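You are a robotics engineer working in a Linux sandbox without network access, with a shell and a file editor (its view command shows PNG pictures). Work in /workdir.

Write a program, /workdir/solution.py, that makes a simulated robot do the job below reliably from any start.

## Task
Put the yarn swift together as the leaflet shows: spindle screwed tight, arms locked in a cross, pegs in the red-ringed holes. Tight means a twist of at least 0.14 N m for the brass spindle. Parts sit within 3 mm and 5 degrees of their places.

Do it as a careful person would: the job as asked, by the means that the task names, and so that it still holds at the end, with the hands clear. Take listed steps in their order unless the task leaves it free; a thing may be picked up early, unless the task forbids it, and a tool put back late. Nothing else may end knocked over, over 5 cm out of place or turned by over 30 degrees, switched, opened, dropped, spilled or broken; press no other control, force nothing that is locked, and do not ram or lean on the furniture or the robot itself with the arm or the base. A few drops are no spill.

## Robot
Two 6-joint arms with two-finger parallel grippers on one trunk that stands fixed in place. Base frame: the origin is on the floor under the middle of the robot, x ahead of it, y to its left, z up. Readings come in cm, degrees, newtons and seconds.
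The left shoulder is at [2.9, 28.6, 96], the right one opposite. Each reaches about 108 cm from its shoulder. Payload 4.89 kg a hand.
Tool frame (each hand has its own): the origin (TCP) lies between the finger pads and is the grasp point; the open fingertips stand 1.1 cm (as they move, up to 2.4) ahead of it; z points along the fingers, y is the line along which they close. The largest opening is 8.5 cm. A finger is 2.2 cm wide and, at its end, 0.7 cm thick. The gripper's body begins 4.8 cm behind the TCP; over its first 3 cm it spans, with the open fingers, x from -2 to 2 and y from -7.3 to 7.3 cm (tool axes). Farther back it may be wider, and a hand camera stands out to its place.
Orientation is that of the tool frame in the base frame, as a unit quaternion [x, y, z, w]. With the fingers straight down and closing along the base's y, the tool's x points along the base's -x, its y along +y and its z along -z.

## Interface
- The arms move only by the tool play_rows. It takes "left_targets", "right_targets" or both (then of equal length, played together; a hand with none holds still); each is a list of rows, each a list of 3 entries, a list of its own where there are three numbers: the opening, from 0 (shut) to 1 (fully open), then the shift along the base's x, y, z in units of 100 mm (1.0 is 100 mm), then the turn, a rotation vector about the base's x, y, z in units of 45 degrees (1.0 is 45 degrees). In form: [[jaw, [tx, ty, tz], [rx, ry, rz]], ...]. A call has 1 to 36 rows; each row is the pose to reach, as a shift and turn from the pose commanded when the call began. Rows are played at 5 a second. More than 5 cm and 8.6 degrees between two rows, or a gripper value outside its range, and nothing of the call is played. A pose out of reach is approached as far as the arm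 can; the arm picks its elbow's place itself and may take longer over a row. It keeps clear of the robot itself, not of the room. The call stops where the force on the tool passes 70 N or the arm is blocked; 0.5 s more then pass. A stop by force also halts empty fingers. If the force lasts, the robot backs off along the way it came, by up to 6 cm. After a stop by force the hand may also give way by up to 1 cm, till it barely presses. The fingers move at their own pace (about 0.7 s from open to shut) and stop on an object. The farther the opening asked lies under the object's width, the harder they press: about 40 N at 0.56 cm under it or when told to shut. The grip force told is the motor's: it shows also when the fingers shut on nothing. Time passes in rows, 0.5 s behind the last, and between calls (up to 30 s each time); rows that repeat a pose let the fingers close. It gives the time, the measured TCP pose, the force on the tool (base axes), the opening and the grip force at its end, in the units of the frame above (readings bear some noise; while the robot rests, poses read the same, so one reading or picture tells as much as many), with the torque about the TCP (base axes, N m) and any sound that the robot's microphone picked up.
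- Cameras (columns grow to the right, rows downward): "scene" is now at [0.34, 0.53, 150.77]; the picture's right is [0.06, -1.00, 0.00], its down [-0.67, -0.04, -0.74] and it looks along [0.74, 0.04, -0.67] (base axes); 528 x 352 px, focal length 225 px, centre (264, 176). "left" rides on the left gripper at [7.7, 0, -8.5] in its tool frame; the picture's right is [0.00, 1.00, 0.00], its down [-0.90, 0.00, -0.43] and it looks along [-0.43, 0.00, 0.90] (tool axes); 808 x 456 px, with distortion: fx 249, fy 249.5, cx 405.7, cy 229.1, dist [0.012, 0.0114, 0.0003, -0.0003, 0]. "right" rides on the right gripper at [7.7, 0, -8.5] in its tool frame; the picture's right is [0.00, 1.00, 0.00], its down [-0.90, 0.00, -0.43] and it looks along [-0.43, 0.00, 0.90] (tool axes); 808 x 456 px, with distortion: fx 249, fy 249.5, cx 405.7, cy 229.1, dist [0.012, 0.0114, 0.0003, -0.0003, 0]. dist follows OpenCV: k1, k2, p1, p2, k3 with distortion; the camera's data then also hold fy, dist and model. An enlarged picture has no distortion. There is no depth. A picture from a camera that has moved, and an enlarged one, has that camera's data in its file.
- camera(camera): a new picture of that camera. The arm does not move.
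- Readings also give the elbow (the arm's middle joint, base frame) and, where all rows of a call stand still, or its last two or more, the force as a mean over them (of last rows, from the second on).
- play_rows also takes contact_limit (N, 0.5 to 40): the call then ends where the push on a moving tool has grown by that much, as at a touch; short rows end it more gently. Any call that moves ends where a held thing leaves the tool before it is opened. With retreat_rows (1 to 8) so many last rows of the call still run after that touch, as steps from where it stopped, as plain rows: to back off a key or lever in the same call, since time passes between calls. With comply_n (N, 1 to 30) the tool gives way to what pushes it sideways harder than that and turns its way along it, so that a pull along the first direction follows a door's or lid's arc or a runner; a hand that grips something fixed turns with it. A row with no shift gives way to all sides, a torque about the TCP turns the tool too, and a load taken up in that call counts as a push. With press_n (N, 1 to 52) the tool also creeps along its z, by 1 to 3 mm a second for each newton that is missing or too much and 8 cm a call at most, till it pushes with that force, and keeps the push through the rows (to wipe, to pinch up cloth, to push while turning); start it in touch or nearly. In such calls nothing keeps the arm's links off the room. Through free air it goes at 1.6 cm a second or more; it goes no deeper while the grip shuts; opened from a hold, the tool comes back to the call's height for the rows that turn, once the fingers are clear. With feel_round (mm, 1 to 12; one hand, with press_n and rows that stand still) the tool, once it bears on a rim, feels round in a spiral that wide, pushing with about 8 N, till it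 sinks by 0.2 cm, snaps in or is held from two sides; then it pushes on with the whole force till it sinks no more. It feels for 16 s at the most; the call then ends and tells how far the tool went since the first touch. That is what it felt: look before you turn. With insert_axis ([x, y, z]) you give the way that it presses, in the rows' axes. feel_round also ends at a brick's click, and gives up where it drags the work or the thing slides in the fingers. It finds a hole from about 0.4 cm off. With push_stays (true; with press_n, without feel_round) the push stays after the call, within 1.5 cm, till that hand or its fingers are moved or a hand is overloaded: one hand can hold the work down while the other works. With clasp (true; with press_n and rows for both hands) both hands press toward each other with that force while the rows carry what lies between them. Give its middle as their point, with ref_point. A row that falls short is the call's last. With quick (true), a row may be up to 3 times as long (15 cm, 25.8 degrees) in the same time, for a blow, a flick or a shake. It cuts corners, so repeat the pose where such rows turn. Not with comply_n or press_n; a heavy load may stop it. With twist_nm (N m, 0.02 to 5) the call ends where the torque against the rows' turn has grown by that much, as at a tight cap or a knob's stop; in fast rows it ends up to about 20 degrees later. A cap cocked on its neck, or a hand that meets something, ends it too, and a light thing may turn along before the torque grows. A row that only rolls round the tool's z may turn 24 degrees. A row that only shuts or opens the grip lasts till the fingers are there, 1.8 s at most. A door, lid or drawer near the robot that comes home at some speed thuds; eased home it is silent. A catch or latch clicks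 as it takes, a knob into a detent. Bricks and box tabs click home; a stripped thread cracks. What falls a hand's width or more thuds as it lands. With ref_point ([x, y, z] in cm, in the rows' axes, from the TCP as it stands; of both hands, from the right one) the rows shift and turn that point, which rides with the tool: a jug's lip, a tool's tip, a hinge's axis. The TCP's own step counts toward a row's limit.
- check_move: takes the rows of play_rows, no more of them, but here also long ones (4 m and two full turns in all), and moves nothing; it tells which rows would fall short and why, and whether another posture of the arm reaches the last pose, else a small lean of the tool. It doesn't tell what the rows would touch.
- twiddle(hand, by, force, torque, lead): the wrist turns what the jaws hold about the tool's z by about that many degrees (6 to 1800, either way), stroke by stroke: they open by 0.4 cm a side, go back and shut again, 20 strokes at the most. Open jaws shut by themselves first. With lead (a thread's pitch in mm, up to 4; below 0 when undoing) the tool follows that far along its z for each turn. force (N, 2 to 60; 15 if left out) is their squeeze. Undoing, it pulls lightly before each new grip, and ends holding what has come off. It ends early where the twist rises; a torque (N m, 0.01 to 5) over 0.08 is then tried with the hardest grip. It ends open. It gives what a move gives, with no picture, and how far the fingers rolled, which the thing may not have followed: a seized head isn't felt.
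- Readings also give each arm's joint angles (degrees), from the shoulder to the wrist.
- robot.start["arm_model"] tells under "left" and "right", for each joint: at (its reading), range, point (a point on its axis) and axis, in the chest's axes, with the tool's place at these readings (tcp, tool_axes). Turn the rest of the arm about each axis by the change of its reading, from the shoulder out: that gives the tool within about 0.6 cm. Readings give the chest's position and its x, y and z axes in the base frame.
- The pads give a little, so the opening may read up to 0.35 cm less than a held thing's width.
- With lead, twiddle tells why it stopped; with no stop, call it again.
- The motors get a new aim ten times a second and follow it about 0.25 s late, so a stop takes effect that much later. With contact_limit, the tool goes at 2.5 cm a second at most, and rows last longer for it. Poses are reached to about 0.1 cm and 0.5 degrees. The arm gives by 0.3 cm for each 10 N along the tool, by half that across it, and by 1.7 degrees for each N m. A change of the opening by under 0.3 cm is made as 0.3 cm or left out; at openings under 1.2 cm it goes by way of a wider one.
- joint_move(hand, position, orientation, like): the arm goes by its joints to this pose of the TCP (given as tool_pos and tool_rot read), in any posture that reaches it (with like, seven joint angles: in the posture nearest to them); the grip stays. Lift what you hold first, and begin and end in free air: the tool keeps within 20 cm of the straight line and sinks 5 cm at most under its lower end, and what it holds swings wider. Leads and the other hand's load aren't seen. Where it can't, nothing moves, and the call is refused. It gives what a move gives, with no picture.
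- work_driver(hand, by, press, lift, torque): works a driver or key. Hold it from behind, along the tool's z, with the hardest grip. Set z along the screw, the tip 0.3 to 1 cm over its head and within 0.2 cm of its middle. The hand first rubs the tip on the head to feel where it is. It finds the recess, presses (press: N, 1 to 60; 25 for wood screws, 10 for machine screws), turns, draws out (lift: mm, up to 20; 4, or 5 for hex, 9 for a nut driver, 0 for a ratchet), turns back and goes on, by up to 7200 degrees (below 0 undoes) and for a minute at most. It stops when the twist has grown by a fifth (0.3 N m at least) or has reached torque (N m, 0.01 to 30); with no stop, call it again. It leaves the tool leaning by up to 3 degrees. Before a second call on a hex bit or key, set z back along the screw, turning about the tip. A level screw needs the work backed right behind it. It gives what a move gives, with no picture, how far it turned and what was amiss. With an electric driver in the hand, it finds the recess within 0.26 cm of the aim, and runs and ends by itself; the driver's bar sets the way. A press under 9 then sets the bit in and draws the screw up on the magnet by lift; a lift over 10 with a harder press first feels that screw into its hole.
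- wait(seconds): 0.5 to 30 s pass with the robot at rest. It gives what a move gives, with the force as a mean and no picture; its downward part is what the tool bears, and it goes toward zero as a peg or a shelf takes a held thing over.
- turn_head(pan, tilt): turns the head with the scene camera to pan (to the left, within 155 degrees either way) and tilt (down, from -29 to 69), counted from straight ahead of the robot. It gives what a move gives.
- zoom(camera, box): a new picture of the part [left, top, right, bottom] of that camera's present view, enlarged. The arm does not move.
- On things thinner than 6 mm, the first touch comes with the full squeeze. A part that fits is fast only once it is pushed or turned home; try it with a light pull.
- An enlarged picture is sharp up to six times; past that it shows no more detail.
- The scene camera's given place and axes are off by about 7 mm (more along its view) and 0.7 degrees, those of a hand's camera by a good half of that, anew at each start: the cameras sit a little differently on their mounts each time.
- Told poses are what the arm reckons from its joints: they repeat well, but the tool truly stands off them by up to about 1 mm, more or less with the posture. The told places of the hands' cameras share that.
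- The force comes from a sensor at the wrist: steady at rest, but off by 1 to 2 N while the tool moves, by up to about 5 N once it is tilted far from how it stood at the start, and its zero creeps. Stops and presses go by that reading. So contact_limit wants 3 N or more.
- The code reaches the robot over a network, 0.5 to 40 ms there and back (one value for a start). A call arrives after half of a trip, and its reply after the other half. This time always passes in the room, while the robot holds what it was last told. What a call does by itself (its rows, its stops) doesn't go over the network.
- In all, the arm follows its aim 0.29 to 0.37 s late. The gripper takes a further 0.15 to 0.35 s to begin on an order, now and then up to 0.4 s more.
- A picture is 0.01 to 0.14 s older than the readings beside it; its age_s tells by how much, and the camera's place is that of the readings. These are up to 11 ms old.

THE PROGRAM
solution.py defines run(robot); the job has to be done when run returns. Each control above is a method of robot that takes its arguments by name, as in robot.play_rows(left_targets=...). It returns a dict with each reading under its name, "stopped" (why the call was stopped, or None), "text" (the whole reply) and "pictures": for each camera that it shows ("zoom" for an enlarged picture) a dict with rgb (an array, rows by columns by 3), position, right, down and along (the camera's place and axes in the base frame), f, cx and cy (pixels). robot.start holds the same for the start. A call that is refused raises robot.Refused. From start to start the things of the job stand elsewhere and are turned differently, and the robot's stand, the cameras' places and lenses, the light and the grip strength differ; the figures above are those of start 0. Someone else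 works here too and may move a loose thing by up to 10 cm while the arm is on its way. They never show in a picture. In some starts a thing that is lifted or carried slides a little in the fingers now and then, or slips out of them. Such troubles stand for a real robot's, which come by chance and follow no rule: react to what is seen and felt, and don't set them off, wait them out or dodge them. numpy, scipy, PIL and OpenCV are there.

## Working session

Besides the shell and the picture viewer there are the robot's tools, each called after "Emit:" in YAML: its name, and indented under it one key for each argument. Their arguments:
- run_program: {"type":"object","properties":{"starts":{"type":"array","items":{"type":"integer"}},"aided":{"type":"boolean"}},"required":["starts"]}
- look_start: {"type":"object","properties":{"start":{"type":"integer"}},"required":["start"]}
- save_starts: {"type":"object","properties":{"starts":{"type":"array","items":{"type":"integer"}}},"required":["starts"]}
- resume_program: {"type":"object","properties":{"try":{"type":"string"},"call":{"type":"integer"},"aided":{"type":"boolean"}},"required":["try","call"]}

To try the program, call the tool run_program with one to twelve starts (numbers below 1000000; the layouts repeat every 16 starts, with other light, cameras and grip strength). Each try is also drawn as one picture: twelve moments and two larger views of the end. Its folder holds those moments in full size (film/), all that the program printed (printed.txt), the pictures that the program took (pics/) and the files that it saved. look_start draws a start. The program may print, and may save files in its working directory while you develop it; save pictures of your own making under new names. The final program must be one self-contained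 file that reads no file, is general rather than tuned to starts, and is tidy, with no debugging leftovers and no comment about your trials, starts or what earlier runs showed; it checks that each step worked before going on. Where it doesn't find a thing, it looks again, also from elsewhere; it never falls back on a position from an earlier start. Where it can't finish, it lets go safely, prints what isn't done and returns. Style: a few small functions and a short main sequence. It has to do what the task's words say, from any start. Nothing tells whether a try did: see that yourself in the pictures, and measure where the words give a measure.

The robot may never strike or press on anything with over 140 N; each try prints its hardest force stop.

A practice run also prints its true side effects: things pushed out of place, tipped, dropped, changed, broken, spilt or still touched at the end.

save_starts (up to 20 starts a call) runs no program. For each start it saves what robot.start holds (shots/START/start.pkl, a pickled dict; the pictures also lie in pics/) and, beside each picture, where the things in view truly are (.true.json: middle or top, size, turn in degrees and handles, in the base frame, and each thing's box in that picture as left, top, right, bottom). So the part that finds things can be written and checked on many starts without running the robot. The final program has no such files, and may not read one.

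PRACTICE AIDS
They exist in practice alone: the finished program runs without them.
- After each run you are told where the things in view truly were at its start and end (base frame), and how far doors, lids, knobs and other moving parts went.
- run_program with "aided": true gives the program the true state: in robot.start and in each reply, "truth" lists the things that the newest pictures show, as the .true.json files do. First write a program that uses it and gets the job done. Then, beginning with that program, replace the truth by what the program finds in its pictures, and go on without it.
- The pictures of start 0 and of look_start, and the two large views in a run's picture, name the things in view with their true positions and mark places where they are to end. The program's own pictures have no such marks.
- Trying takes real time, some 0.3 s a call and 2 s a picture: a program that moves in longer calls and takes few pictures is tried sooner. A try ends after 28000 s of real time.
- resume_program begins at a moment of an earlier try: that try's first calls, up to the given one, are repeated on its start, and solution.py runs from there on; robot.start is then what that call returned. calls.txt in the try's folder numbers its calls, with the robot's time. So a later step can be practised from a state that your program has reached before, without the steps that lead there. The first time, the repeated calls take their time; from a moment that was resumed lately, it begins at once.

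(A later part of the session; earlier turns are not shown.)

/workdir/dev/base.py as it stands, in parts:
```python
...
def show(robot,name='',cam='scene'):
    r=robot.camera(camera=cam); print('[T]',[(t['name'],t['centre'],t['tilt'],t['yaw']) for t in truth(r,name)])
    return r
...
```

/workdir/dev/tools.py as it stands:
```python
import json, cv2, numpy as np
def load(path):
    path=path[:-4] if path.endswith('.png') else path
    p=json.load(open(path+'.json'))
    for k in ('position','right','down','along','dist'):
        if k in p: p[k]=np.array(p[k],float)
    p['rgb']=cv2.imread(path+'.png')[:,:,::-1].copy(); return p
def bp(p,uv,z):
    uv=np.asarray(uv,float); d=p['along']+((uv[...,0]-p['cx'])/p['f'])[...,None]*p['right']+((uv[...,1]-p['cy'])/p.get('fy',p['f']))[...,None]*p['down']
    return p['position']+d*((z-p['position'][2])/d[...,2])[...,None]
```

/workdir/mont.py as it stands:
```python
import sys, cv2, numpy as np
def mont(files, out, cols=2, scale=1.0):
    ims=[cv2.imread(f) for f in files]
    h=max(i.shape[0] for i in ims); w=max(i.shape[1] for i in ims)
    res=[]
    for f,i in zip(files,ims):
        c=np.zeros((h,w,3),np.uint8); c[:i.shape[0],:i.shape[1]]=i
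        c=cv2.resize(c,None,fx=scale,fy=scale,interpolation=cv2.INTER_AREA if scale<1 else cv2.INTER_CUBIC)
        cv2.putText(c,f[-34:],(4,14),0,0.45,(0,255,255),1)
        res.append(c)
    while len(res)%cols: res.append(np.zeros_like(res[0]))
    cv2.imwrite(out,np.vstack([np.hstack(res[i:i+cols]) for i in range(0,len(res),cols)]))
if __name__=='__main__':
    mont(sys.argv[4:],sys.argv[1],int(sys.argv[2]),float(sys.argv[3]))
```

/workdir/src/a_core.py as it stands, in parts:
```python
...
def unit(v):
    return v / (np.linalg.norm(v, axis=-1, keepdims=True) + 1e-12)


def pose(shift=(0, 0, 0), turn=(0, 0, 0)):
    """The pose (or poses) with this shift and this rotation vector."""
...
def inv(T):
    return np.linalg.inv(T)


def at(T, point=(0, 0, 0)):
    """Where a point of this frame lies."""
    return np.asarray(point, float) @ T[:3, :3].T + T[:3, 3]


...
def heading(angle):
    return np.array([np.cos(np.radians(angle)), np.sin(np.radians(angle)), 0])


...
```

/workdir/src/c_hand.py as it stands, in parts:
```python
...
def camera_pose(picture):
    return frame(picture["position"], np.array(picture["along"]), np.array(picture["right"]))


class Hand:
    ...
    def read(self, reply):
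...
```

Emit:
run_program:
  starts: [0,2,7,11]
  aided: true

```text
start 0: the program ran to its end; ended at 130 s after 54 calls; force stops 0; side effects: none; picture: runs/011_start0/film.png
truly, at the start (base frame, cm): bearing ring middle [77.5, -28.5, 76.3], turned -90.0 degrees; pale swift arm middle [96.9, 12.9, 76.0], turned -85.0 degrees; dark swift arm middle [94.5, -27.2, 76.0], turned 77.0 degrees; yarn peg middle [76.5, 38.0, 80.3], turned -90.0 degrees; yarn peg middle [76.5, 33.2, 80.3], turned -90.0 degrees; yarn peg middle [76.5, 28.4, 80.3], turned -90.0 degrees; yarn peg middle [76.5, 23.6, 80.3], turned -90.0 degrees; brass spindle middle [83.4, -23.3, 76.5], turned -53.0 degrees; swift foot middle [81.5, 3.0, 76.6], turned -90.0 degrees
truly, at the end (base frame, cm): bearing ring middle [77.5, -28.5, 76.3], turned -90.0 degrees; pale swift arm middle [96.9, 12.9, 76.0], turned -85.0 degrees; dark swift arm middle [94.5, -27.2, 76.0], turned 77.0 degrees; yarn peg middle [76.5, 38.0, 80.3], turned -90.0 degrees; yarn peg middle [76.5, 33.2, 80.3], turned -90.0 degrees; yarn peg middle [76.5, 28.4, 80.3], turned -90.0 degrees; yarn peg middle [76.5, 23.6, 80.3], turned -90.0 degrees; brass spindle middle [83.4, -23.3, 76.5], turned -53.0 degrees

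start 2: the program ran to its end; ended at 130 s after 54 calls; force stops 0; side effects: none; picture: runs/011_start2/film.png
truly, at the start (base frame, cm): bearing ring middle [77.5, -23.5, 76.3], turned -90.0 degrees; pale swift arm middle [92.7, 30.5, 76.0], turned -88.0 degrees; dark swift arm middle [92.7, -14.5, 76.0], turned -92.0 degrees; yarn peg middle [76.5, 43.0, 80.3], turned -90.0 degrees; yarn peg middle [76.5, 38.2, 80.3], turned -90.0 degrees; yarn peg middle [76.5, 33.4, 80.3], turned -90.0 degrees; yarn peg middle [76.5, 28.6, 80.3], turned -90.0 degrees; brass spindle middle [78.6, -18.2, 76.7], turned -114.0 degrees; swift foot middle [81.5, 8.0, 76.6], turned -90.0 degrees; yarn swift project board middle [81.5, 8.0, 75.4], turned -90.0 degrees
truly, at the end (base frame, cm): bearing ring middle [77.5, -23.5, 76.3], turned -90.0 degrees; pale swift arm middle [92.7, 30.5, 76.0], turned -88.0 degrees; dark swift arm middle [92.7, -14.5, 76.0], turned -92.0 degrees; yarn peg middle [76.5, 43.0, 80.3], turned -90.0 degrees; yarn peg middle [76.5, 38.2, 80.3], turned -90.0 degrees; yarn peg middle [76.5, 33.4, 80.3], turned -90.0 degrees; yarn peg middle [76.5, 28.6, 80.3], turned -90.0 degrees; brass spindle middle [78.6, -18.2, 76.7], turned -114.0 degrees

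start 7: the program ran to its end; ended at 131 s after 54 calls; force stops 0; side effects: none; picture: runs/011_start7/film.png
truly, at the start (base frame, cm): bearing ring middle [77.5, -23.5, 76.3], turned -90.0 degrees; pale swift arm middle [85.2, 40.2, 76.0], turned 82.0 degrees; dark swift arm middle [93.7, -19.3, 76.0], turned 95.0 degrees; yarn peg middle [76.5, 43.0, 80.3], turned -90.0 degrees; yarn peg middle [76.5, 38.2, 80.3], turned -90.0 degrees; yarn peg middle [76.5, 33.4, 80.3], turned -90.0 degrees; yarn peg middle [76.5, 28.6, 80.3], turned -90.0 degrees; brass spindle middle [75.4, -6.3, 76.5], turned 78.0 degrees
truly, at the end (base frame, cm): bearing ring middle [77.5, -23.5, 76.3], turned -90.0 degrees; pale swift arm middle [85.2, 40.2, 76.0], turned 82.0 degrees; dark swift arm middle [93.7, -19.3, 76.0], turned 95.0 degrees; yarn peg middle [76.5, 43.0, 80.3], turned -90.0 degrees; yarn peg middle [76.5, 38.2, 80.3], turned -90.0 degrees; yarn peg middle [76.5, 33.4, 80.3], turned -90.0 degrees; yarn peg middle [76.5, 28.6, 80.3], turned -90.0 degrees; brass spindle middle [75.4, -6.3, 76.5], turned 78.0 degrees

start 11: the program ran to its end; ended at 130 s after 54 calls; force stops 0; side effects: none; picture: runs/011_start11/film.png
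truly, at the start (base frame, cm): bearing ring middle [82.5, -23.5, 76.3], turned -90.0 degrees; pale swift arm middle [94.6, 40.3, 76.0], turned -71.0 degrees; dark swift arm middle [97.7, -14.5, 76.0], turned -92.0 degrees; yarn peg middle [81.5, 43.0, 80.3], turned -90.0 degrees; yarn peg middle [81.5, 38.2, 80.3], turned -90.0 degrees; yarn peg middle [81.5, 33.4, 80.3], turned -90.0 degrees; yarn peg middle [81.5, 28.6, 80.3], turned -90.0 degrees; brass spindle middle [88.7, -3.3, 76.5], turned -3.0 degrees
truly, at the end (base frame, cm): bearing ring middle [82.5, -23.5, 76.3], turned -90.0 degrees; pale swift arm middle [94.6, 40.3, 76.0], turned -71.0 degrees; dark swift arm middle [97.7, -14.5, 76.0], turned -92.0 degrees; yarn peg middle [81.5, 43.0, 80.3], turned -90.0 degrees; yarn peg middle [81.5, 38.2, 80.3], turned -90.0 degrees; yarn peg middle [81.5, 33.4, 80.3], turned -90.0 degrees; yarn peg middle [81.5, 28.6, 80.3], turned -90.0 degrees; brass spindle middle [88.7, -3.3, 76.5], turned -3.0 degrees
```

```bash
cd /workdir; ls runs/011_start0; python3 mont.py v/b.png 2 1 runs/011_start7/pics/*zoom.png; python3 - <<'E'
import glob,sys; sys.path.insert(0,'.')
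from mont import mont
f=sorted(glob.glob('runs/011_start7/pics/*zoom.png')); g=sorted(glob.glob('runs/011_start11/pics/*zoom.png'))
mont(f[:4],'v/a.png',2,0.9); mont(g[4:],'v/b.png',6,0.33)
E
```

```text
calls.txt
data.pkl
film
film.png
pics
printed.txt
solution.py
```

View /workdir/v/a.png

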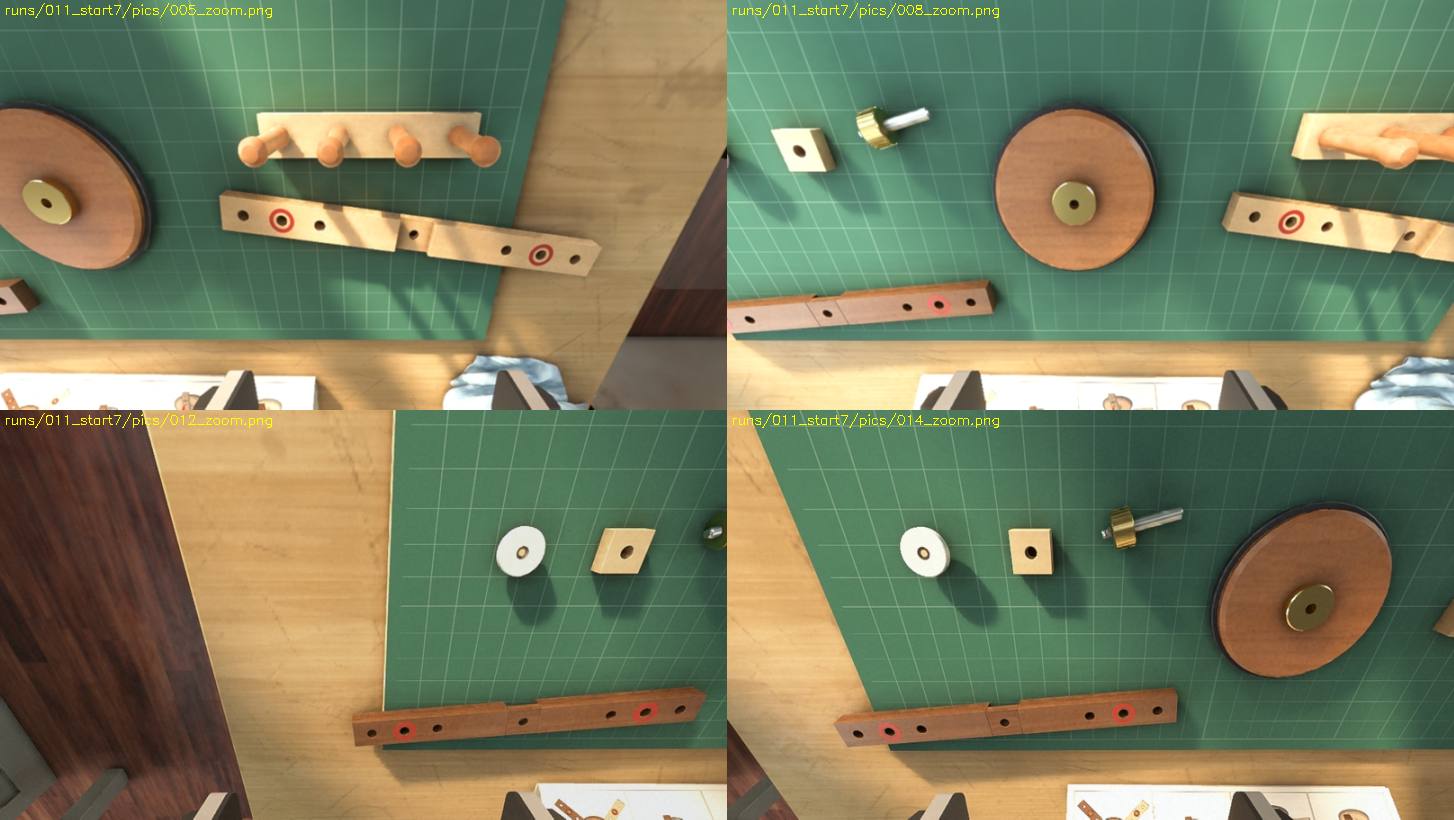

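View /workdir/v/b.png

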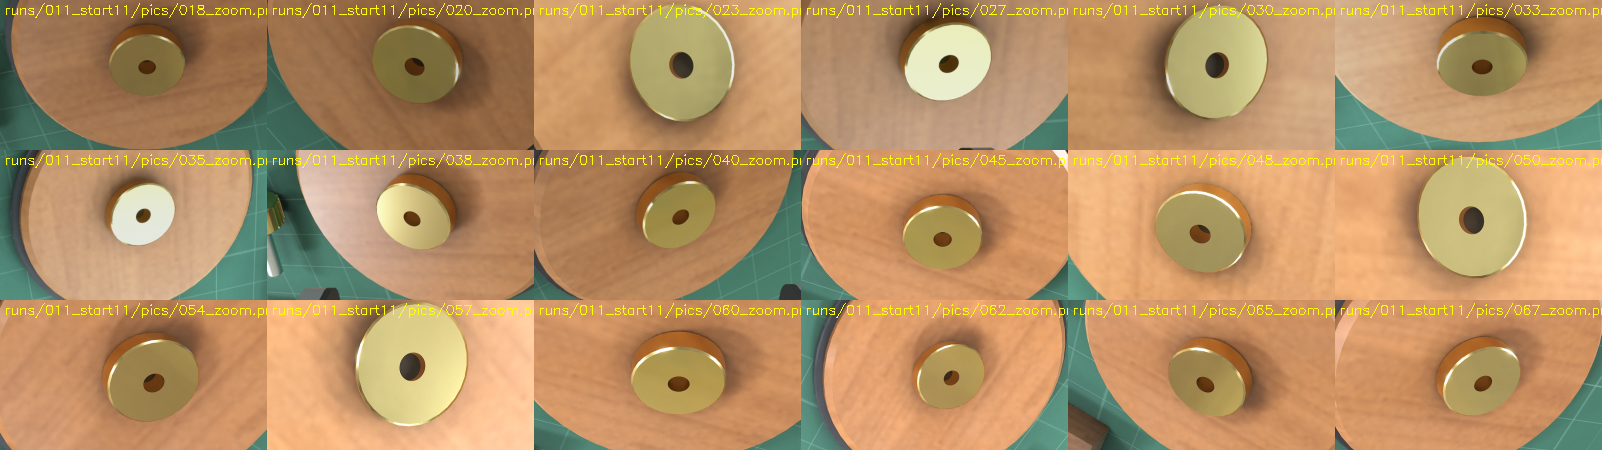

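```bash
cd /workdir; cat > src/b_vision.py <<'E'

# ---------------------------------------------------------------- fitting edge models to pictures

def circle(radius, z, x=0.0, face=1, wall=0, count=32):
    """A rim about z as rows of point, tangent and the normals of the two faces that meet there."""
    out = np.array([heading(a) for a in (np.arange(count) + 0.5) * 360 / count])
    normals = [n for n in (0 * out + face * Z, wall * out) if n.any()]
    return np.stack([radius * out + [x, 0, z], np.cross(Z, out), normals[0], normals[-1]], 1)


def line(start, end, normals=(Z, Z), spacing=0.5):
    """A straight edge, in the same form."""
    start, way = np.array(start, float), np.subtract(end, start)
    count = int(np.linalg.norm(way) / spacing) + 1
    return np.array([[start + (i + 0.5) / count * way, unit(way), *normals] for i in range(count)])


class Shape:
    """The edges of a part: its creases, and the outline of its turned profile of (z, radius)."""

    def __init__(self, creases, profile=None, spacing=0.2):
        self.creases, self.profile = np.concatenate(creases), profile
        if profile:
            self.profile = np.transpose(profile)
            z = np.arange(profile[0][0] + spacing / 2, profile[-1][0], spacing)
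            slope = (np.interp(z + 0.05, *self.profile) - np.interp(z - 0.05, *self.profile)) / 0.1
            self.sides = np.array([(a, np.interp(a, *self.profile), b, side)
                                   for a, b in zip(z, slope) if abs(b) < 0.9 for side in (1, -1)]).T

    def edges(self, eye):
        """Points, tangents and visibility of the edges from these eye points (in the part's frame)."""
        points, tangents = (np.broadcast_to(self.creases[:, i], (len(eye), len(self.creases), 3)) for i in (0, 1))
        sight = eye[:, None] - points
        visible = np.maximum(*(np.einsum("hni,ni->hn", sight, self.creases[:, i]) for i in (2, 3))) > 0
        if self.profile is None:
            return points, tangents, visible
        z, radius, slope, side = self.sides
        level = eye * [1, 1, 0]
        cos = (radius + slope * (eye[:, 2:] - z)) / (np.linalg.norm(level, axis=1, keepdims=True) + 1e-9)
        sin = side * np.sqrt(np.maximum(1 - cos ** 2, 0))
        out = cos[..., None] * unit(level)[:, None] + sin[..., None] * np.cross(Z, unit(level))[:, None]
        outline = radius[:, None] * out + z[:, None] * Z, slope[:, None] * out + Z, np.abs(cos) < 0.95
        return [np.concatenate(pair, 1) for pair in zip((points, tangents, visible), outline)]

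    def hidden(self, points, eye):
        """Which points the turned body itself hides."""
        if self.profile is None:
            return np.zeros(len(points), bool)
        rays = points[:, None] + np.arange(0.2, 10, 0.2)[:, None] * unit(eye - points)[:, None]
        body = np.interp(rays[..., 2], *self.profile, left=0, right=0)
        return (np.hypot(rays[..., 0], rays[..., 1]) < body - 0.03).any(1)


class View:
    """A picture with its camera."""

    def __init__(self, picture, mount_error):
        self.told = camera_pose(picture)
        self.pose = self.told @ mount_error
        self.focal = np.array([picture["f"], picture.get("fy", picture["f"])])
        self.centre = np.array([picture["cx"], picture["cy"]]) - 0.5
        self.size = np.array(picture["rgb"].shape[1::-1])
        red, green, blue = np.log(np.float32(picture["rgb"]) + 25).transpose(2, 0, 1)
        self.colour = np.dstack([(red + green + blue) / 3, 1.5 * (red - green), 1.2 * (green - blue)])
        self.smooth = cv2.GaussianBlur(self.colour, (0, 0), 0.9)
        self.fields = {}

    def project(self, points):
        seen = at(inv(self.pose), points)
        return seen[..., :2] / np.maximum(seen[..., 2:], 0.1) * self.focal + self.centre

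    def inside(self, pixels):
        return ((pixels > 3) & (pixels < self.size - 4)).all(-1)

    def sample(self, pixels):
        """Brightness, red over green and green over blue at a two-way array of pixels."""
        return cv2.remap(self.smooth, np.float32(pixels), None, cv2.INTER_LINEAR, borderMode=cv2.BORDER_REPLICATE)

    def scale(self, point):
        """Pixels to the cm near a point."""
        return self.focal[0] / max(at(inv(self.pose), point)[2], 5)

    def field(self, level):
        """Edge directions (as doubled angles, of length 0 to 1) in the picture shrunk that many times."""
        if level not in self.fields:
            small = cv2.resize(self.colour, None, fx=1 / level, fy=1 / level, interpolation=cv2.INTER_AREA)
            small = cv2.GaussianBlur(small, (0, 0), 0.8)
            slope = (cv2.Sobel(small, cv2.CV_32F, 1, 0) + 1j * cv2.Sobel(small, cv2.CV_32F, 0, 1)) / 8
            field = (slope ** 2).sum(2) / ((np.abs(slope) ** 2).sum(2) + 0.035 ** 2)
            self.fields[level] = cv2.GaussianBlur(np.dstack([field.real, field.imag]), (0, 0), 0.7) @ [1, 1j]
        return self.fields[level]

    def trace(self, shape, poses):
        """For each pose: the shape's edge points, their pixels, their normals there, and which show."""
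        back = inv(poses)
        points, tangents, visible = shape.edges(back[:, :3, :3] @ at(self.pose) + back[:, :3, 3])
        placed = inv(self.pose) @ poses
        seen = points @ placed[:, :3, :3].transpose(0, 2, 1) + placed[:, None, :3, 3]
        ways = tangents @ placed[:, :3, :3].transpose(0, 2, 1)
        flat = seen[..., :2] / np.maximum(seen[..., 2:], 0.1)
        pixels = flat * self.focal + self.centre
        normals = unit(ways[..., :2] - flat * ways[..., 2:])[..., ::-1] * [1, -1]
        return points, pixels, normals, visible & self.inside(pixels)

    def match(self, shape, poses, tolerance):
        """For each pose: the summed agreement of the picture's edges with the shape's, and their number."""
        _, pixels, normals, shown = self.trace(shape, poses)
        level = int(np.clip(round(tolerance * self.scale(np.median(poses[:, :3, 3], 0))), 1, 24))
        field = self.field(level)
        cells = np.clip((pixels + 0.5) / level, 0, np.array(field.shape[::-1]) - 1).astype(int)
        agreement = (field[cells[..., 1], cells[..., 0]] * (normals @ [1, -1j]) ** 2).real
        return np.array([(agreement * shown).sum(1), shown.sum(1)])

    def measure(self, shape, T, reach):
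        """Finds the picture's edge across each shown model edge, within that many pixels."""
        points, pixels, normals, shown = (a[0] for a in self.trace(shape, T[None]))
        shown = shown & ~shape.hidden(points, at(inv(T), at(self.pose)))
        points, pixels, normals = points[shown], pixels[shown], normals[shown]
        if not shown.any():
            return points, pixels, normals, np.zeros(0)
        steps = np.arange(-reach - 1, reach + 1.1, 0.5)
        across = pixels[:, None] + steps[:, None] * normals[:, None]
        along = (normals[:, ::-1] * [1, -1])[:, None]
        colours = sum(self.sample(across + k * along) for k in (-1.5, 0, 1.5)) / 3
        slope = np.linalg.norm(colours[:, 2:] - colours[:, :-2], axis=2)
        left, peak, right, steps = slope[:, :-2], slope[:, 1:-1], slope[:, 2:], steps[2:-2]
        merit = peak * (peak >= np.maximum(left, right)) / (1 + (steps / reach) ** 2)
        best = np.arange(len(points)), merit.argmax(1)
        fine = 0.25 * (right - left)[best] / np.maximum((2 * peak - left - right)[best], 1e-6)
        weight = merit[best] ** 2 / (merit[best] ** 2 + 0.012 ** 2)
        return points, pixels + (steps[best[1]] + np.clip(fine, -0.25, 0.25))[:, None] * normals, normals, weight


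def agreement(shape, views, poses, tolerance):
    """How well each pose agrees with the views, from 0 to 1."""
    chunks = np.array_split(poses, len(poses) // 1500 + 1)
    total, count = sum(np.hstack([view.match(shape, chunk, tolerance) for chunk in chunks]) for view in views)
    return total / (count + 0.1 * len(shape.creases) + 10)


def locate(shape, views, guess, spread, axes=None):
    """Fits a shape to views. Returns its pose and the share of its edges that were found.

    spread bounds the three shifts and three turns from the guess, in the frame axes.
    """
    axes = pose(at(guess)) if axes is None else axes
    spread, rng = np.array(spread, float), np.random.default_rng(0)

    def moved(change):
        return axes @ pose(change[..., :3], change[..., 3:]) @ inv(axes) @ guess

    changes, width = rng.uniform(-1, 1, (3000, 6)) * spread, spread / 4
    for tolerance in np.geomspace(max(spread[:3].max() / 7, 0.06), 0.03, 5):
        best = changes[np.argsort(-agreement(shape, views, moved(changes), tolerance))[:25]]
        scatter = rng.normal(size=(800, 6)) * width * rng.uniform(0.1, 1, (800, 1))
        changes, width = np.clip(np.r_[best, np.repeat(best, 32, 0) + scatter], -spread, spread), width / 1.8
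    change = best[0]
    for reach in (6, 4, 3, 2.5, 2.5):
        found = [view.measure(shape, moved(change), reach) for view in views]
        weights = np.concatenate([f[3] for f in found])
        if len(weights) < 15:
            return guess, 0.0

        def misses(c):
            return np.concatenate([((v.project(at(moved(c), f[0])) - f[1]) * f[2]).sum(1) for v, f in zip(views, found)])

        for _ in range(4):
            miss = misses(change)
            slopes = np.transpose([misses(change + 1e-4 * e) - miss for e in np.diag(spread)]) / 1e-4
            trust = slopes.T * weights / (1 + (4 * miss / reach) ** 2)
            pull = 9 * change / np.maximum(spread, 1e-9)
            change = change - spread * np.linalg.solve(trust @ slopes + 9 * np.eye(6), trust @ miss + pull)
    return moved(change), float(np.mean(weights * (np.abs(misses(change)) < 1.5)))

E
cat > dev/lab.py <<'E'
import sys,pickle,glob,time
sys.path.insert(0,'/workdir/dev'); sys.path.insert(0,'/workdir')
import os
_src=''.join(open(f).read() for f in sorted(glob.glob('/workdir/src/*.py')))
exec(compile(_src,'sol','exec'))
np.set_printoptions(precision=3,suppress=True,linewidth=170)
def tr(T,name):
    T=T['things'] if isinstance(T,dict) else T
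    return [t for t in T if name in t['name']]
def rgb_of(view):
    c=view.colour; l,a,b=c[...,0],c[...,1]/1.5,c[...,2]/1.2
    g=l-(a-b)/3
    return np.uint8(np.clip(np.exp(np.dstack([g-b,g,g+a]))-25,0,255))
def draw(view,items,img=None,text=''):
    img=rgb_of(view) if img is None else img
    for shape,T in items:
        pts,px,nr,sh=(a[0] for a in view.trace(shape,T[None]))
        sh=sh&~shape.hidden(pts,at(inv(T),at(view.pose)))
        for p,n in zip(px[sh],nr[sh]):
            t=np.array([n[1],-n[0]])*2
            cv2.line(img,tuple(np.int32((p-t)*16)),tuple(np.int32((p+t)*16)),(255,0,255),1,cv2.LINE_AA,4)
    cv2.putText(img,text,(5,22),0,0.7,(0,255,255),2)
    return img
def sheet(ims,out,cols=3,scale=0.66):
    ims=[cv2.resize(i,(int(808*scale),int(455*scale)),interpolation=cv2.INTER_AREA) for i in ims]
    while len(ims)%cols: ims.append(ims[0]*0)
    cv2.imwrite(out,np.vstack([np.hstack(ims[i:i+cols]) for i in range(0,len(ims),cols)]))
E
cat > dev/cal1.py <<'E'
from lab import *
BOSS=Shape([circle(0.435,0),circle(1.83,0)])
HOLE=Shape([circle(0.435,0,count=48)])
def solve(views,pts):
    rays=[unit(at(inv(v.pose),p)) for v,p in zip(views,pts)]
    def res(x):
        E=pose(x[3:6],x[6:9]); return np.r_[np.concatenate([np.cross(r,at(inv(v.told@E),x[:3])) for v,r in zip(views,rays)])/0.02,x[3:6]/0.4,x[6:]/0.5]
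    s=least_squares(res,np.r_[np.mean(pts,0),np.zeros(6)])
    return s.x,np.linalg.norm(s.fun[:-6].reshape(-1,3),axis=1)*0.02, np.sqrt(np.diag(inv(s.jac.T@s.jac)))
for d in sorted(glob.glob('/workdir/runs/011_*/data.pkl')):
    D=pickle.load(open(d,'rb')); D['err']={}
    for side,L in D['cal'].items():
        views=[View(p,np.eye(4)) for p,_ in L]; t=time.time()
        r=[locate(BOSS,[v],pose(D['foot']),[1.5,1.5,1.2,0,0,0]) for v in views]
        r2=[locate(HOLE,[v],T,[.1,.1,0,0,0,0]) for v,(T,q) in zip(views,r)]
        x,e,sd=solve(views,[at(T) for T,q in r2])
        print(d[-16:-9],side,'q',np.round([q for T,q in r],2),'foot',x[:3]-D['foot'],'mount',x[3:],'\n    res',e,round(time.time()-t,1))
        D['err'][side]=pose(x[3:6],x[6:9])
    pickle.dump(D,open(d,'wb'))
print(sd, D['lens'])
E
cd dev; python3 cal1.py
```

```text
_start0 left q [0.61 0.64 0.76 0.96 0.76 0.68 0.82 0.99 0.99] foot [-0.018 -0.041  0.024] mount [ 0.162 -0.084  0.053  0.585 -0.152 -0.119] 
    res [0.028 0.018 0.01  0.019 0.011 0.011 0.011 0.009 0.008] 1.3
_start0 right q [0.99 0.62 0.73 0.62 0.71 0.53 0.74 0.58 0.54] foot [ 0.033 -0.053  0.014] mount [ 0.036 -0.098 -0.328  0.304  0.123 -0.004] 
    res [0.014 0.029 0.012 0.016 0.016 0.005 0.002 0.004 0.005] 1.3
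start11 left q [0.59 0.59 0.71 0.97 0.71 0.58 0.96 0.96 0.99] foot [-0.015  0.013 -0.005] mount [-0.607  0.306 -0.233 -0.484 -0.044  0.563] 
    res [0.004 0.02  0.003 0.012 0.023 0.016 0.013 0.021 0.019] 1.3
start11 right q [0.99 0.99 0.74 0.97 0.99 0.99 0.97 0.98 0.98] foot [0.031 0.064 0.055] mount [-0.209 -0.137  0.834  0.18  -0.263 -0.062] 
    res [0.011 0.008 0.014 0.004 0.01  0.025 0.008 0.021 0.024] 1.3
_start2 left q [0.6  0.56 0.73 0.98 0.74 0.59 0.78 0.66 0.58] foot [ 0.041 -0.001  0.045] mount [-0.443 -0.112 -0.296  0.149 -0.361 -0.344] 
    res [0.017 0.01  0.013 0.02  0.004 0.006 0.011 0.01  0.006] 1.3
_start2 right q [0.55 0.61 0.96 0.65 0.74 0.59 0.77 0.56 0.55] foot [ 0.035 -0.014  0.045] mount [ 0.228 -0.173  0.322 -0.04   0.136  0.209] 
    res [0.034 0.009 0.013 0.022 0.013 0.018 0.013 0.003 0.024] 1.3
_start7 left q [0.59 0.58 0.74 0.61 0.48 0.56 0.74 0.97 0.59] foot [-0.012  0.037  0.067] mount [-0.365  0.041 -0.363  0.262 -0.277  0.132] 
    res [0.02  0.01  0.018 0.012 0.008 0.007 0.009 0.017 0.007] 1.4
_start7 right q [0.99 0.99 0.76 0.58 0.76 0.53 0.71 0.58 0.98] foot [-0.063 -0.002 -0.023] mount [-0.343 -0.266  0.885  0.051  0.192  0.267] 
    res [0.006 0.014 0.004 0.009 0.022 0.027 0.008 0.019 0.024] 1.3
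[0.017 0.017 0.044 0.039 0.066 0.066 0.147 0.104 0.12 ] {'left': (array([[ 0.002, -0.903, -0.429,  7.77 ],
       [ 1.   ,  0.002,  0.001,  0.07 ],
       [-0.   , -0.429,  0.903, -8.45 ],
       [ 0.   ,  0.   ,  0.   ,  1.   ]]), {'position': array([ 43.72,  22.16, 117.71]), 'right': array([-0.002,  1.   ,  0.   ]), 'down': array([0.903, 0.002, 0.429]), 'along': array([ 0.429,  0.001, -0.903]), 'f': 249.0, 'cx': 405.7, 'cy': 229.1, 'fy': 249.5, 'dist': array([ 0.012,  0.011,  0.   , -0.   ,  0.   ]), 'model': 'radial', 'age_s': 0.038}), 'right': (array([[ 0.001, -0.903, -0.429,  7.74 ],
       [ 1.   ,  0.001,  0.001,  0.1  ],
       [-0.001, -0.429,  0.903, -8.53 ],
       [ 0.   ,  0.   ,  0.   ,  1.   ]]), {'position': array([ 45.92, -15.98, 118.59]), 'right': array([-0.001,  1.   ,  0.001]), 'down': array([0.903, 0.001, 0.429]), 'along': array([ 0.429,  0.001, -0.903]), 'f': 249.0, 'cx': 405.7, 'cy': 229.1, 'fy': 249.5, 'dist': array([ 0.012,  0.011,  0.   , -0.   ,  0.   ]), 'model': 'radial', 'age_s': 0.043})}
```

```bash
cd /workdir/dev; ls ../runs/010_start0/pics/*zoom.png | xargs -n1 basename | tr '\n' ' '; cat > prof.py <<'E'
from lab import *
from tools import load
D=pickle.load(open('/workdir/runs/011_start0/data.pkl','rb')); E=D['err']
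def V(run,n,side): return View(load(f'/workdir/runs/{run}_start0/pics/{n:03d}_zoom'),E[side])
def plane(v,o,ex,ey,xr,yr,k=110):
    xs=np.arange(xr[0],xr[1],1/k); ys=np.arange(yr[1],yr[0],-1/k)
    P=o+xs[None,:,None]*ex+ys[:,None,None]*ey
    im=cv2.remap(rgb_of(v),np.float32(v.project(P)),None,cv2.INTER_CUBIC)
    for x in np.arange(np.ceil(xr[0]*2)/2,xr[1],0.5):
        c=int(round((x-xr[0])*k)); im[::6,c]=(255,255,0); cv2.putText(im,f'{x:g}',(c+1,10),0,0.33,(255,255,255),1)
    for y in np.arange(np.ceil(yr[0]*2)/2,yr[1],0.5):
        c=min(int(round((yr[1]-y)*k)),len(im)-1); im[c,::6]=(255,255,0); cv2.putText(im,f'{y:g}',(1,c-1),0,0.33,(255,255,255),1)
    return im
def side(v,o,a,xr,yr,k=110):
    e=unit(np.cross(a,at(v.pose)-o)); return plane(v,o,e,a,xr,yr,k)
if __name__=='__main__':
    a=side(V('004',27,'left'),np.array([76.5,23.6,75.3]),Z,(-1.3,1.3),(-0.3,10.5),100)
    b=side(V('010',189,'right'),np.array([83.69,15.41,83.3]),Z,(-1.3,1.3),(-0.3,10.5),100)
    u=heading(-58)
    c=side(V('004',8,'right'),np.array([83.4,-23.3,76.5])-3.1*u,u,(-1.8,1.8),(-0.8,10),100)
    d=side(V('004',26,'left'),np.array([81.5,3,75.1]),Z,(-8,-4),(-0.8,10),100)
    e=side(V('004',26,'left'),np.array([81.5,3,75.1]),Z,(4.5,8.5),(-0.8,10),100)
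    h=min(map(len,(a,b,c,d)))
    cv2.imwrite('../v/a.png',np.hstack([i[:h] for i in (a,b,c,d,e)]))
E
python3 prof.py
```

```text
186_zoom.png 189_zoom.png 192_zoom.png 196_zoom.png 201_zoom.png 215_zoom.png 
```

View /workdir/v/a.png

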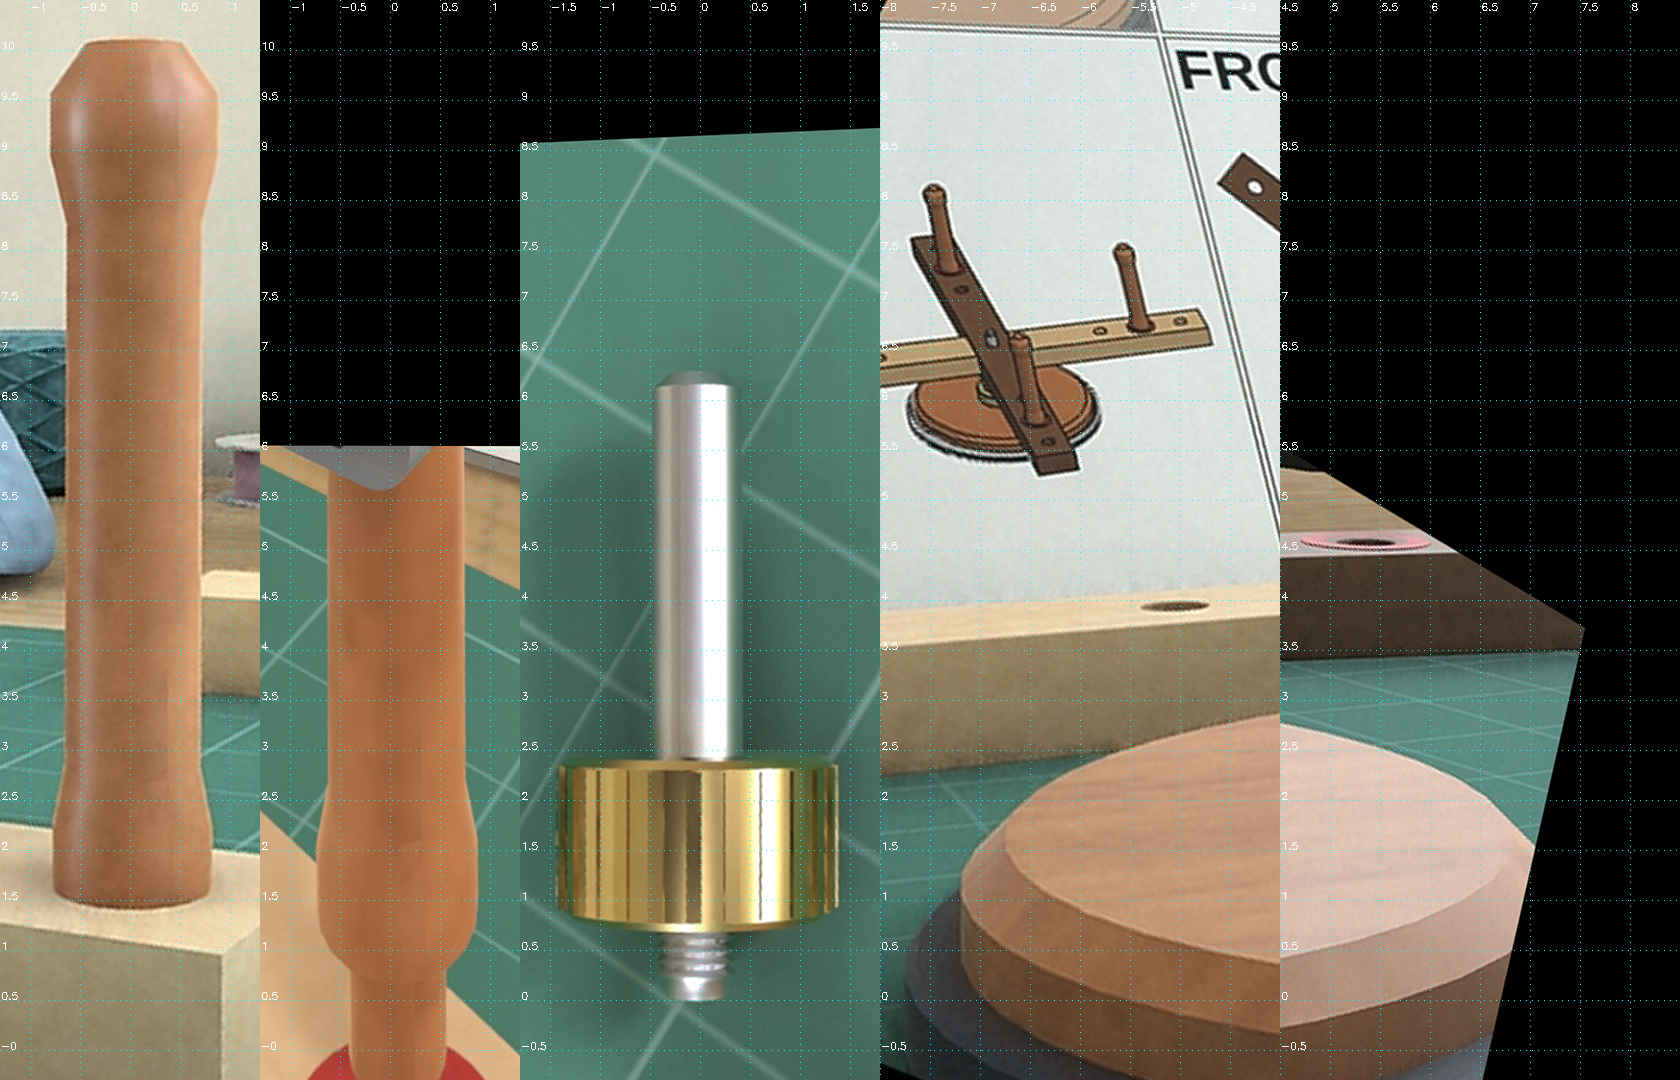

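```bash
cd /workdir/dev; cat > dims.py <<'E'
from prof import *
def fit_circle(sets,r,z,x=0,face=1,wall=0,fixz=False,reach=3):
    p=np.array([r,z],float)
    for it in range(4):
        sh=Shape([circle(p[0],p[1],x,face,wall,64)])
        F=[(v,T,v.measure(sh,T,reach)) for v,T in sets]; p0=p.copy()
        def res(q):
            out=[]
            for v,T,(pts,px,n,w) in F:
                if len(w)==0: continue
                P=(pts-[x,0,p0[1]])*q[0]/p0[0]+[x,0,p0[1] if fixz else q[1]]
                out.append(((v.project(at(T,P))-px)*n).sum(1)*w)
            return np.concatenate(out)
        s=least_squares(res,p,loss='cauchy',f_scale=0.7); p=s.x
    return p, round(float(np.median(np.abs(s.fun))),2), round(float(np.mean(np.concatenate([f[2][3] for f in F]))),2)
HOLE=Shape([circle(0.435,0,count=48)])
if __name__=='__main__':
    sets=[]
    for d in sorted(glob.glob('/workdir/runs/011_*/data.pkl')):
        D=pickle.load(open(d,'rb'))
        for sd,L in D['cal'].items():
            for p,_ in L:
                v=View(p,D['err'][sd]); T,q=locate(HOLE,[v],pose(D['foot']),[.2,.2,0,0,0,0]); sets.append((v,T))
    for r,z in [(0.435,0),(1.8,0),(1.83,0),(1.9,-0.1),(6.65,-1),(6.7,-1),(7.1,-1.4),(7.5,-2.4)]: print(r,z,fit_circle(sets,r,z))
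    RING=Shape([circle(0.48,0),circle(1.76,0)])
    sets=[]
    for run,n in [('004',4),('004',17),('007',87),('007',92)]:
        v=V(run,n,'right'); T,q=locate(RING,[v],pose([77.5,-28.5,76.7]),[.3,.3,0,0,0,0]); print(at(T),q); sets.append((v,T))
    for r,z in [(0.48,0),(1.74,0),(1.8,-0.06)]: print('ring',r,z,fit_circle(sets,r,z))
    print('ring low',fit_circle(sets,1.8,-0.74,face=-1,wall=1))
    ims=[plane(sets[3][0],np.array([77.5,-28.5,76.7]),Y,-X,(-2.5,2.5),(-2.5,2.5),130)]
    import json
    fs=sorted(glob.glob('/workdir/runs/008_start0/pics/*zoom.png'))[-5:]; print(fs)
    v=View(load(fs[0]),E['left']); ims.append(plane(v,np.array([96.9,12.9,76.9]),heading(5),heading(95),(-2.5,2.5),(-2.5,2.5),130))
    v=V('010',186,'left'); ims.append(plane(v,np.array([81.5,3.03,82.3])+12.5*heading(80),heading(-10),heading(80),(-2.5,2.5),(-2.5,2.5),130))
    v=V('009',165,'right'); ims.append(plane(v,np.array([81.5,3.03,82.3]),heading(-10),heading(80),(-2.5,2.5),(-2.5,2.5),130))
    v=V('007',106,'right'); ims.append(plane(v,np.array([81.5,3.0,83.5]),Y,-X,(-1.25,1.25),(-1.25,1.25),260))
    v=View(load(sorted(glob.glob('/workdir/runs/009_start0/pics/*zoom.png'))[-7]),E['right']); ims.append(plane(v,np.array([94.5,-27.2,76.9]),heading(-13),heading(77),(-2.5,2.5),(-2.5,2.5),130))
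    cv2.imwrite('../v/a.png',cv2.resize(np.vstack([np.hstack(ims[:3]),np.hstack(ims[3:])]),None,fx=0.8,fy=0.8,interpolation=cv2.INTER_AREA))
E
python3 dims.py
```

```text
0.435 0 (array([ 0.431, -0.   ]), 0.15, 1.0)
1.8 0 (array([1.818, 0.001]), 0.27, 0.96)
1.83 0 (array([1.818, 0.001]), 0.27, 0.96)
1.9 -0.1 (array([ 1.901, -0.091]), 0.36, 0.99)
6.65 -1 (array([ 6.603, -0.988]), 0.54, 0.84)
6.7 -1 (array([ 6.765, -1.121]), 0.38, 0.62)
7.1 -1.4 (array([ 7.138, -1.422]), 0.28, 0.53)
7.5 -2.4 (array([ 7.54 , -2.413]), 0.14, 0.35)
[ 77.539 -28.542  76.7  ] 0.6715627972640376
[ 77.603 -28.52   76.7  ] 0.6121380264818851
[ 77.515 -28.567  76.7  ] 0.6854594592449703
[ 77.54  -28.474  76.7  ] 0.6641666700739542
ring 0.48 0 (array([0.48, 0.  ]), 0.18, 0.93)
ring 1.74 0 (array([1.723, 0.013]), 0.17, 0.69)
ring 1.8 -0.06 (array([ 1.804, -0.08 ]), 0.17, 0.86)
ring low (array([ 1.803, -0.73 ]), 0.11, 1.0)
['/workdir/runs/008_start0/pics/115_zoom.png', '/workdir/runs/008_start0/pics/119_zoom.png', '/workdir/runs/008_start0/pics/122_zoom.png', '/workdir/runs/008_start0/pics/131_zoom.png', '/workdir/runs/008_start0/pics/134_zoom.png']
```

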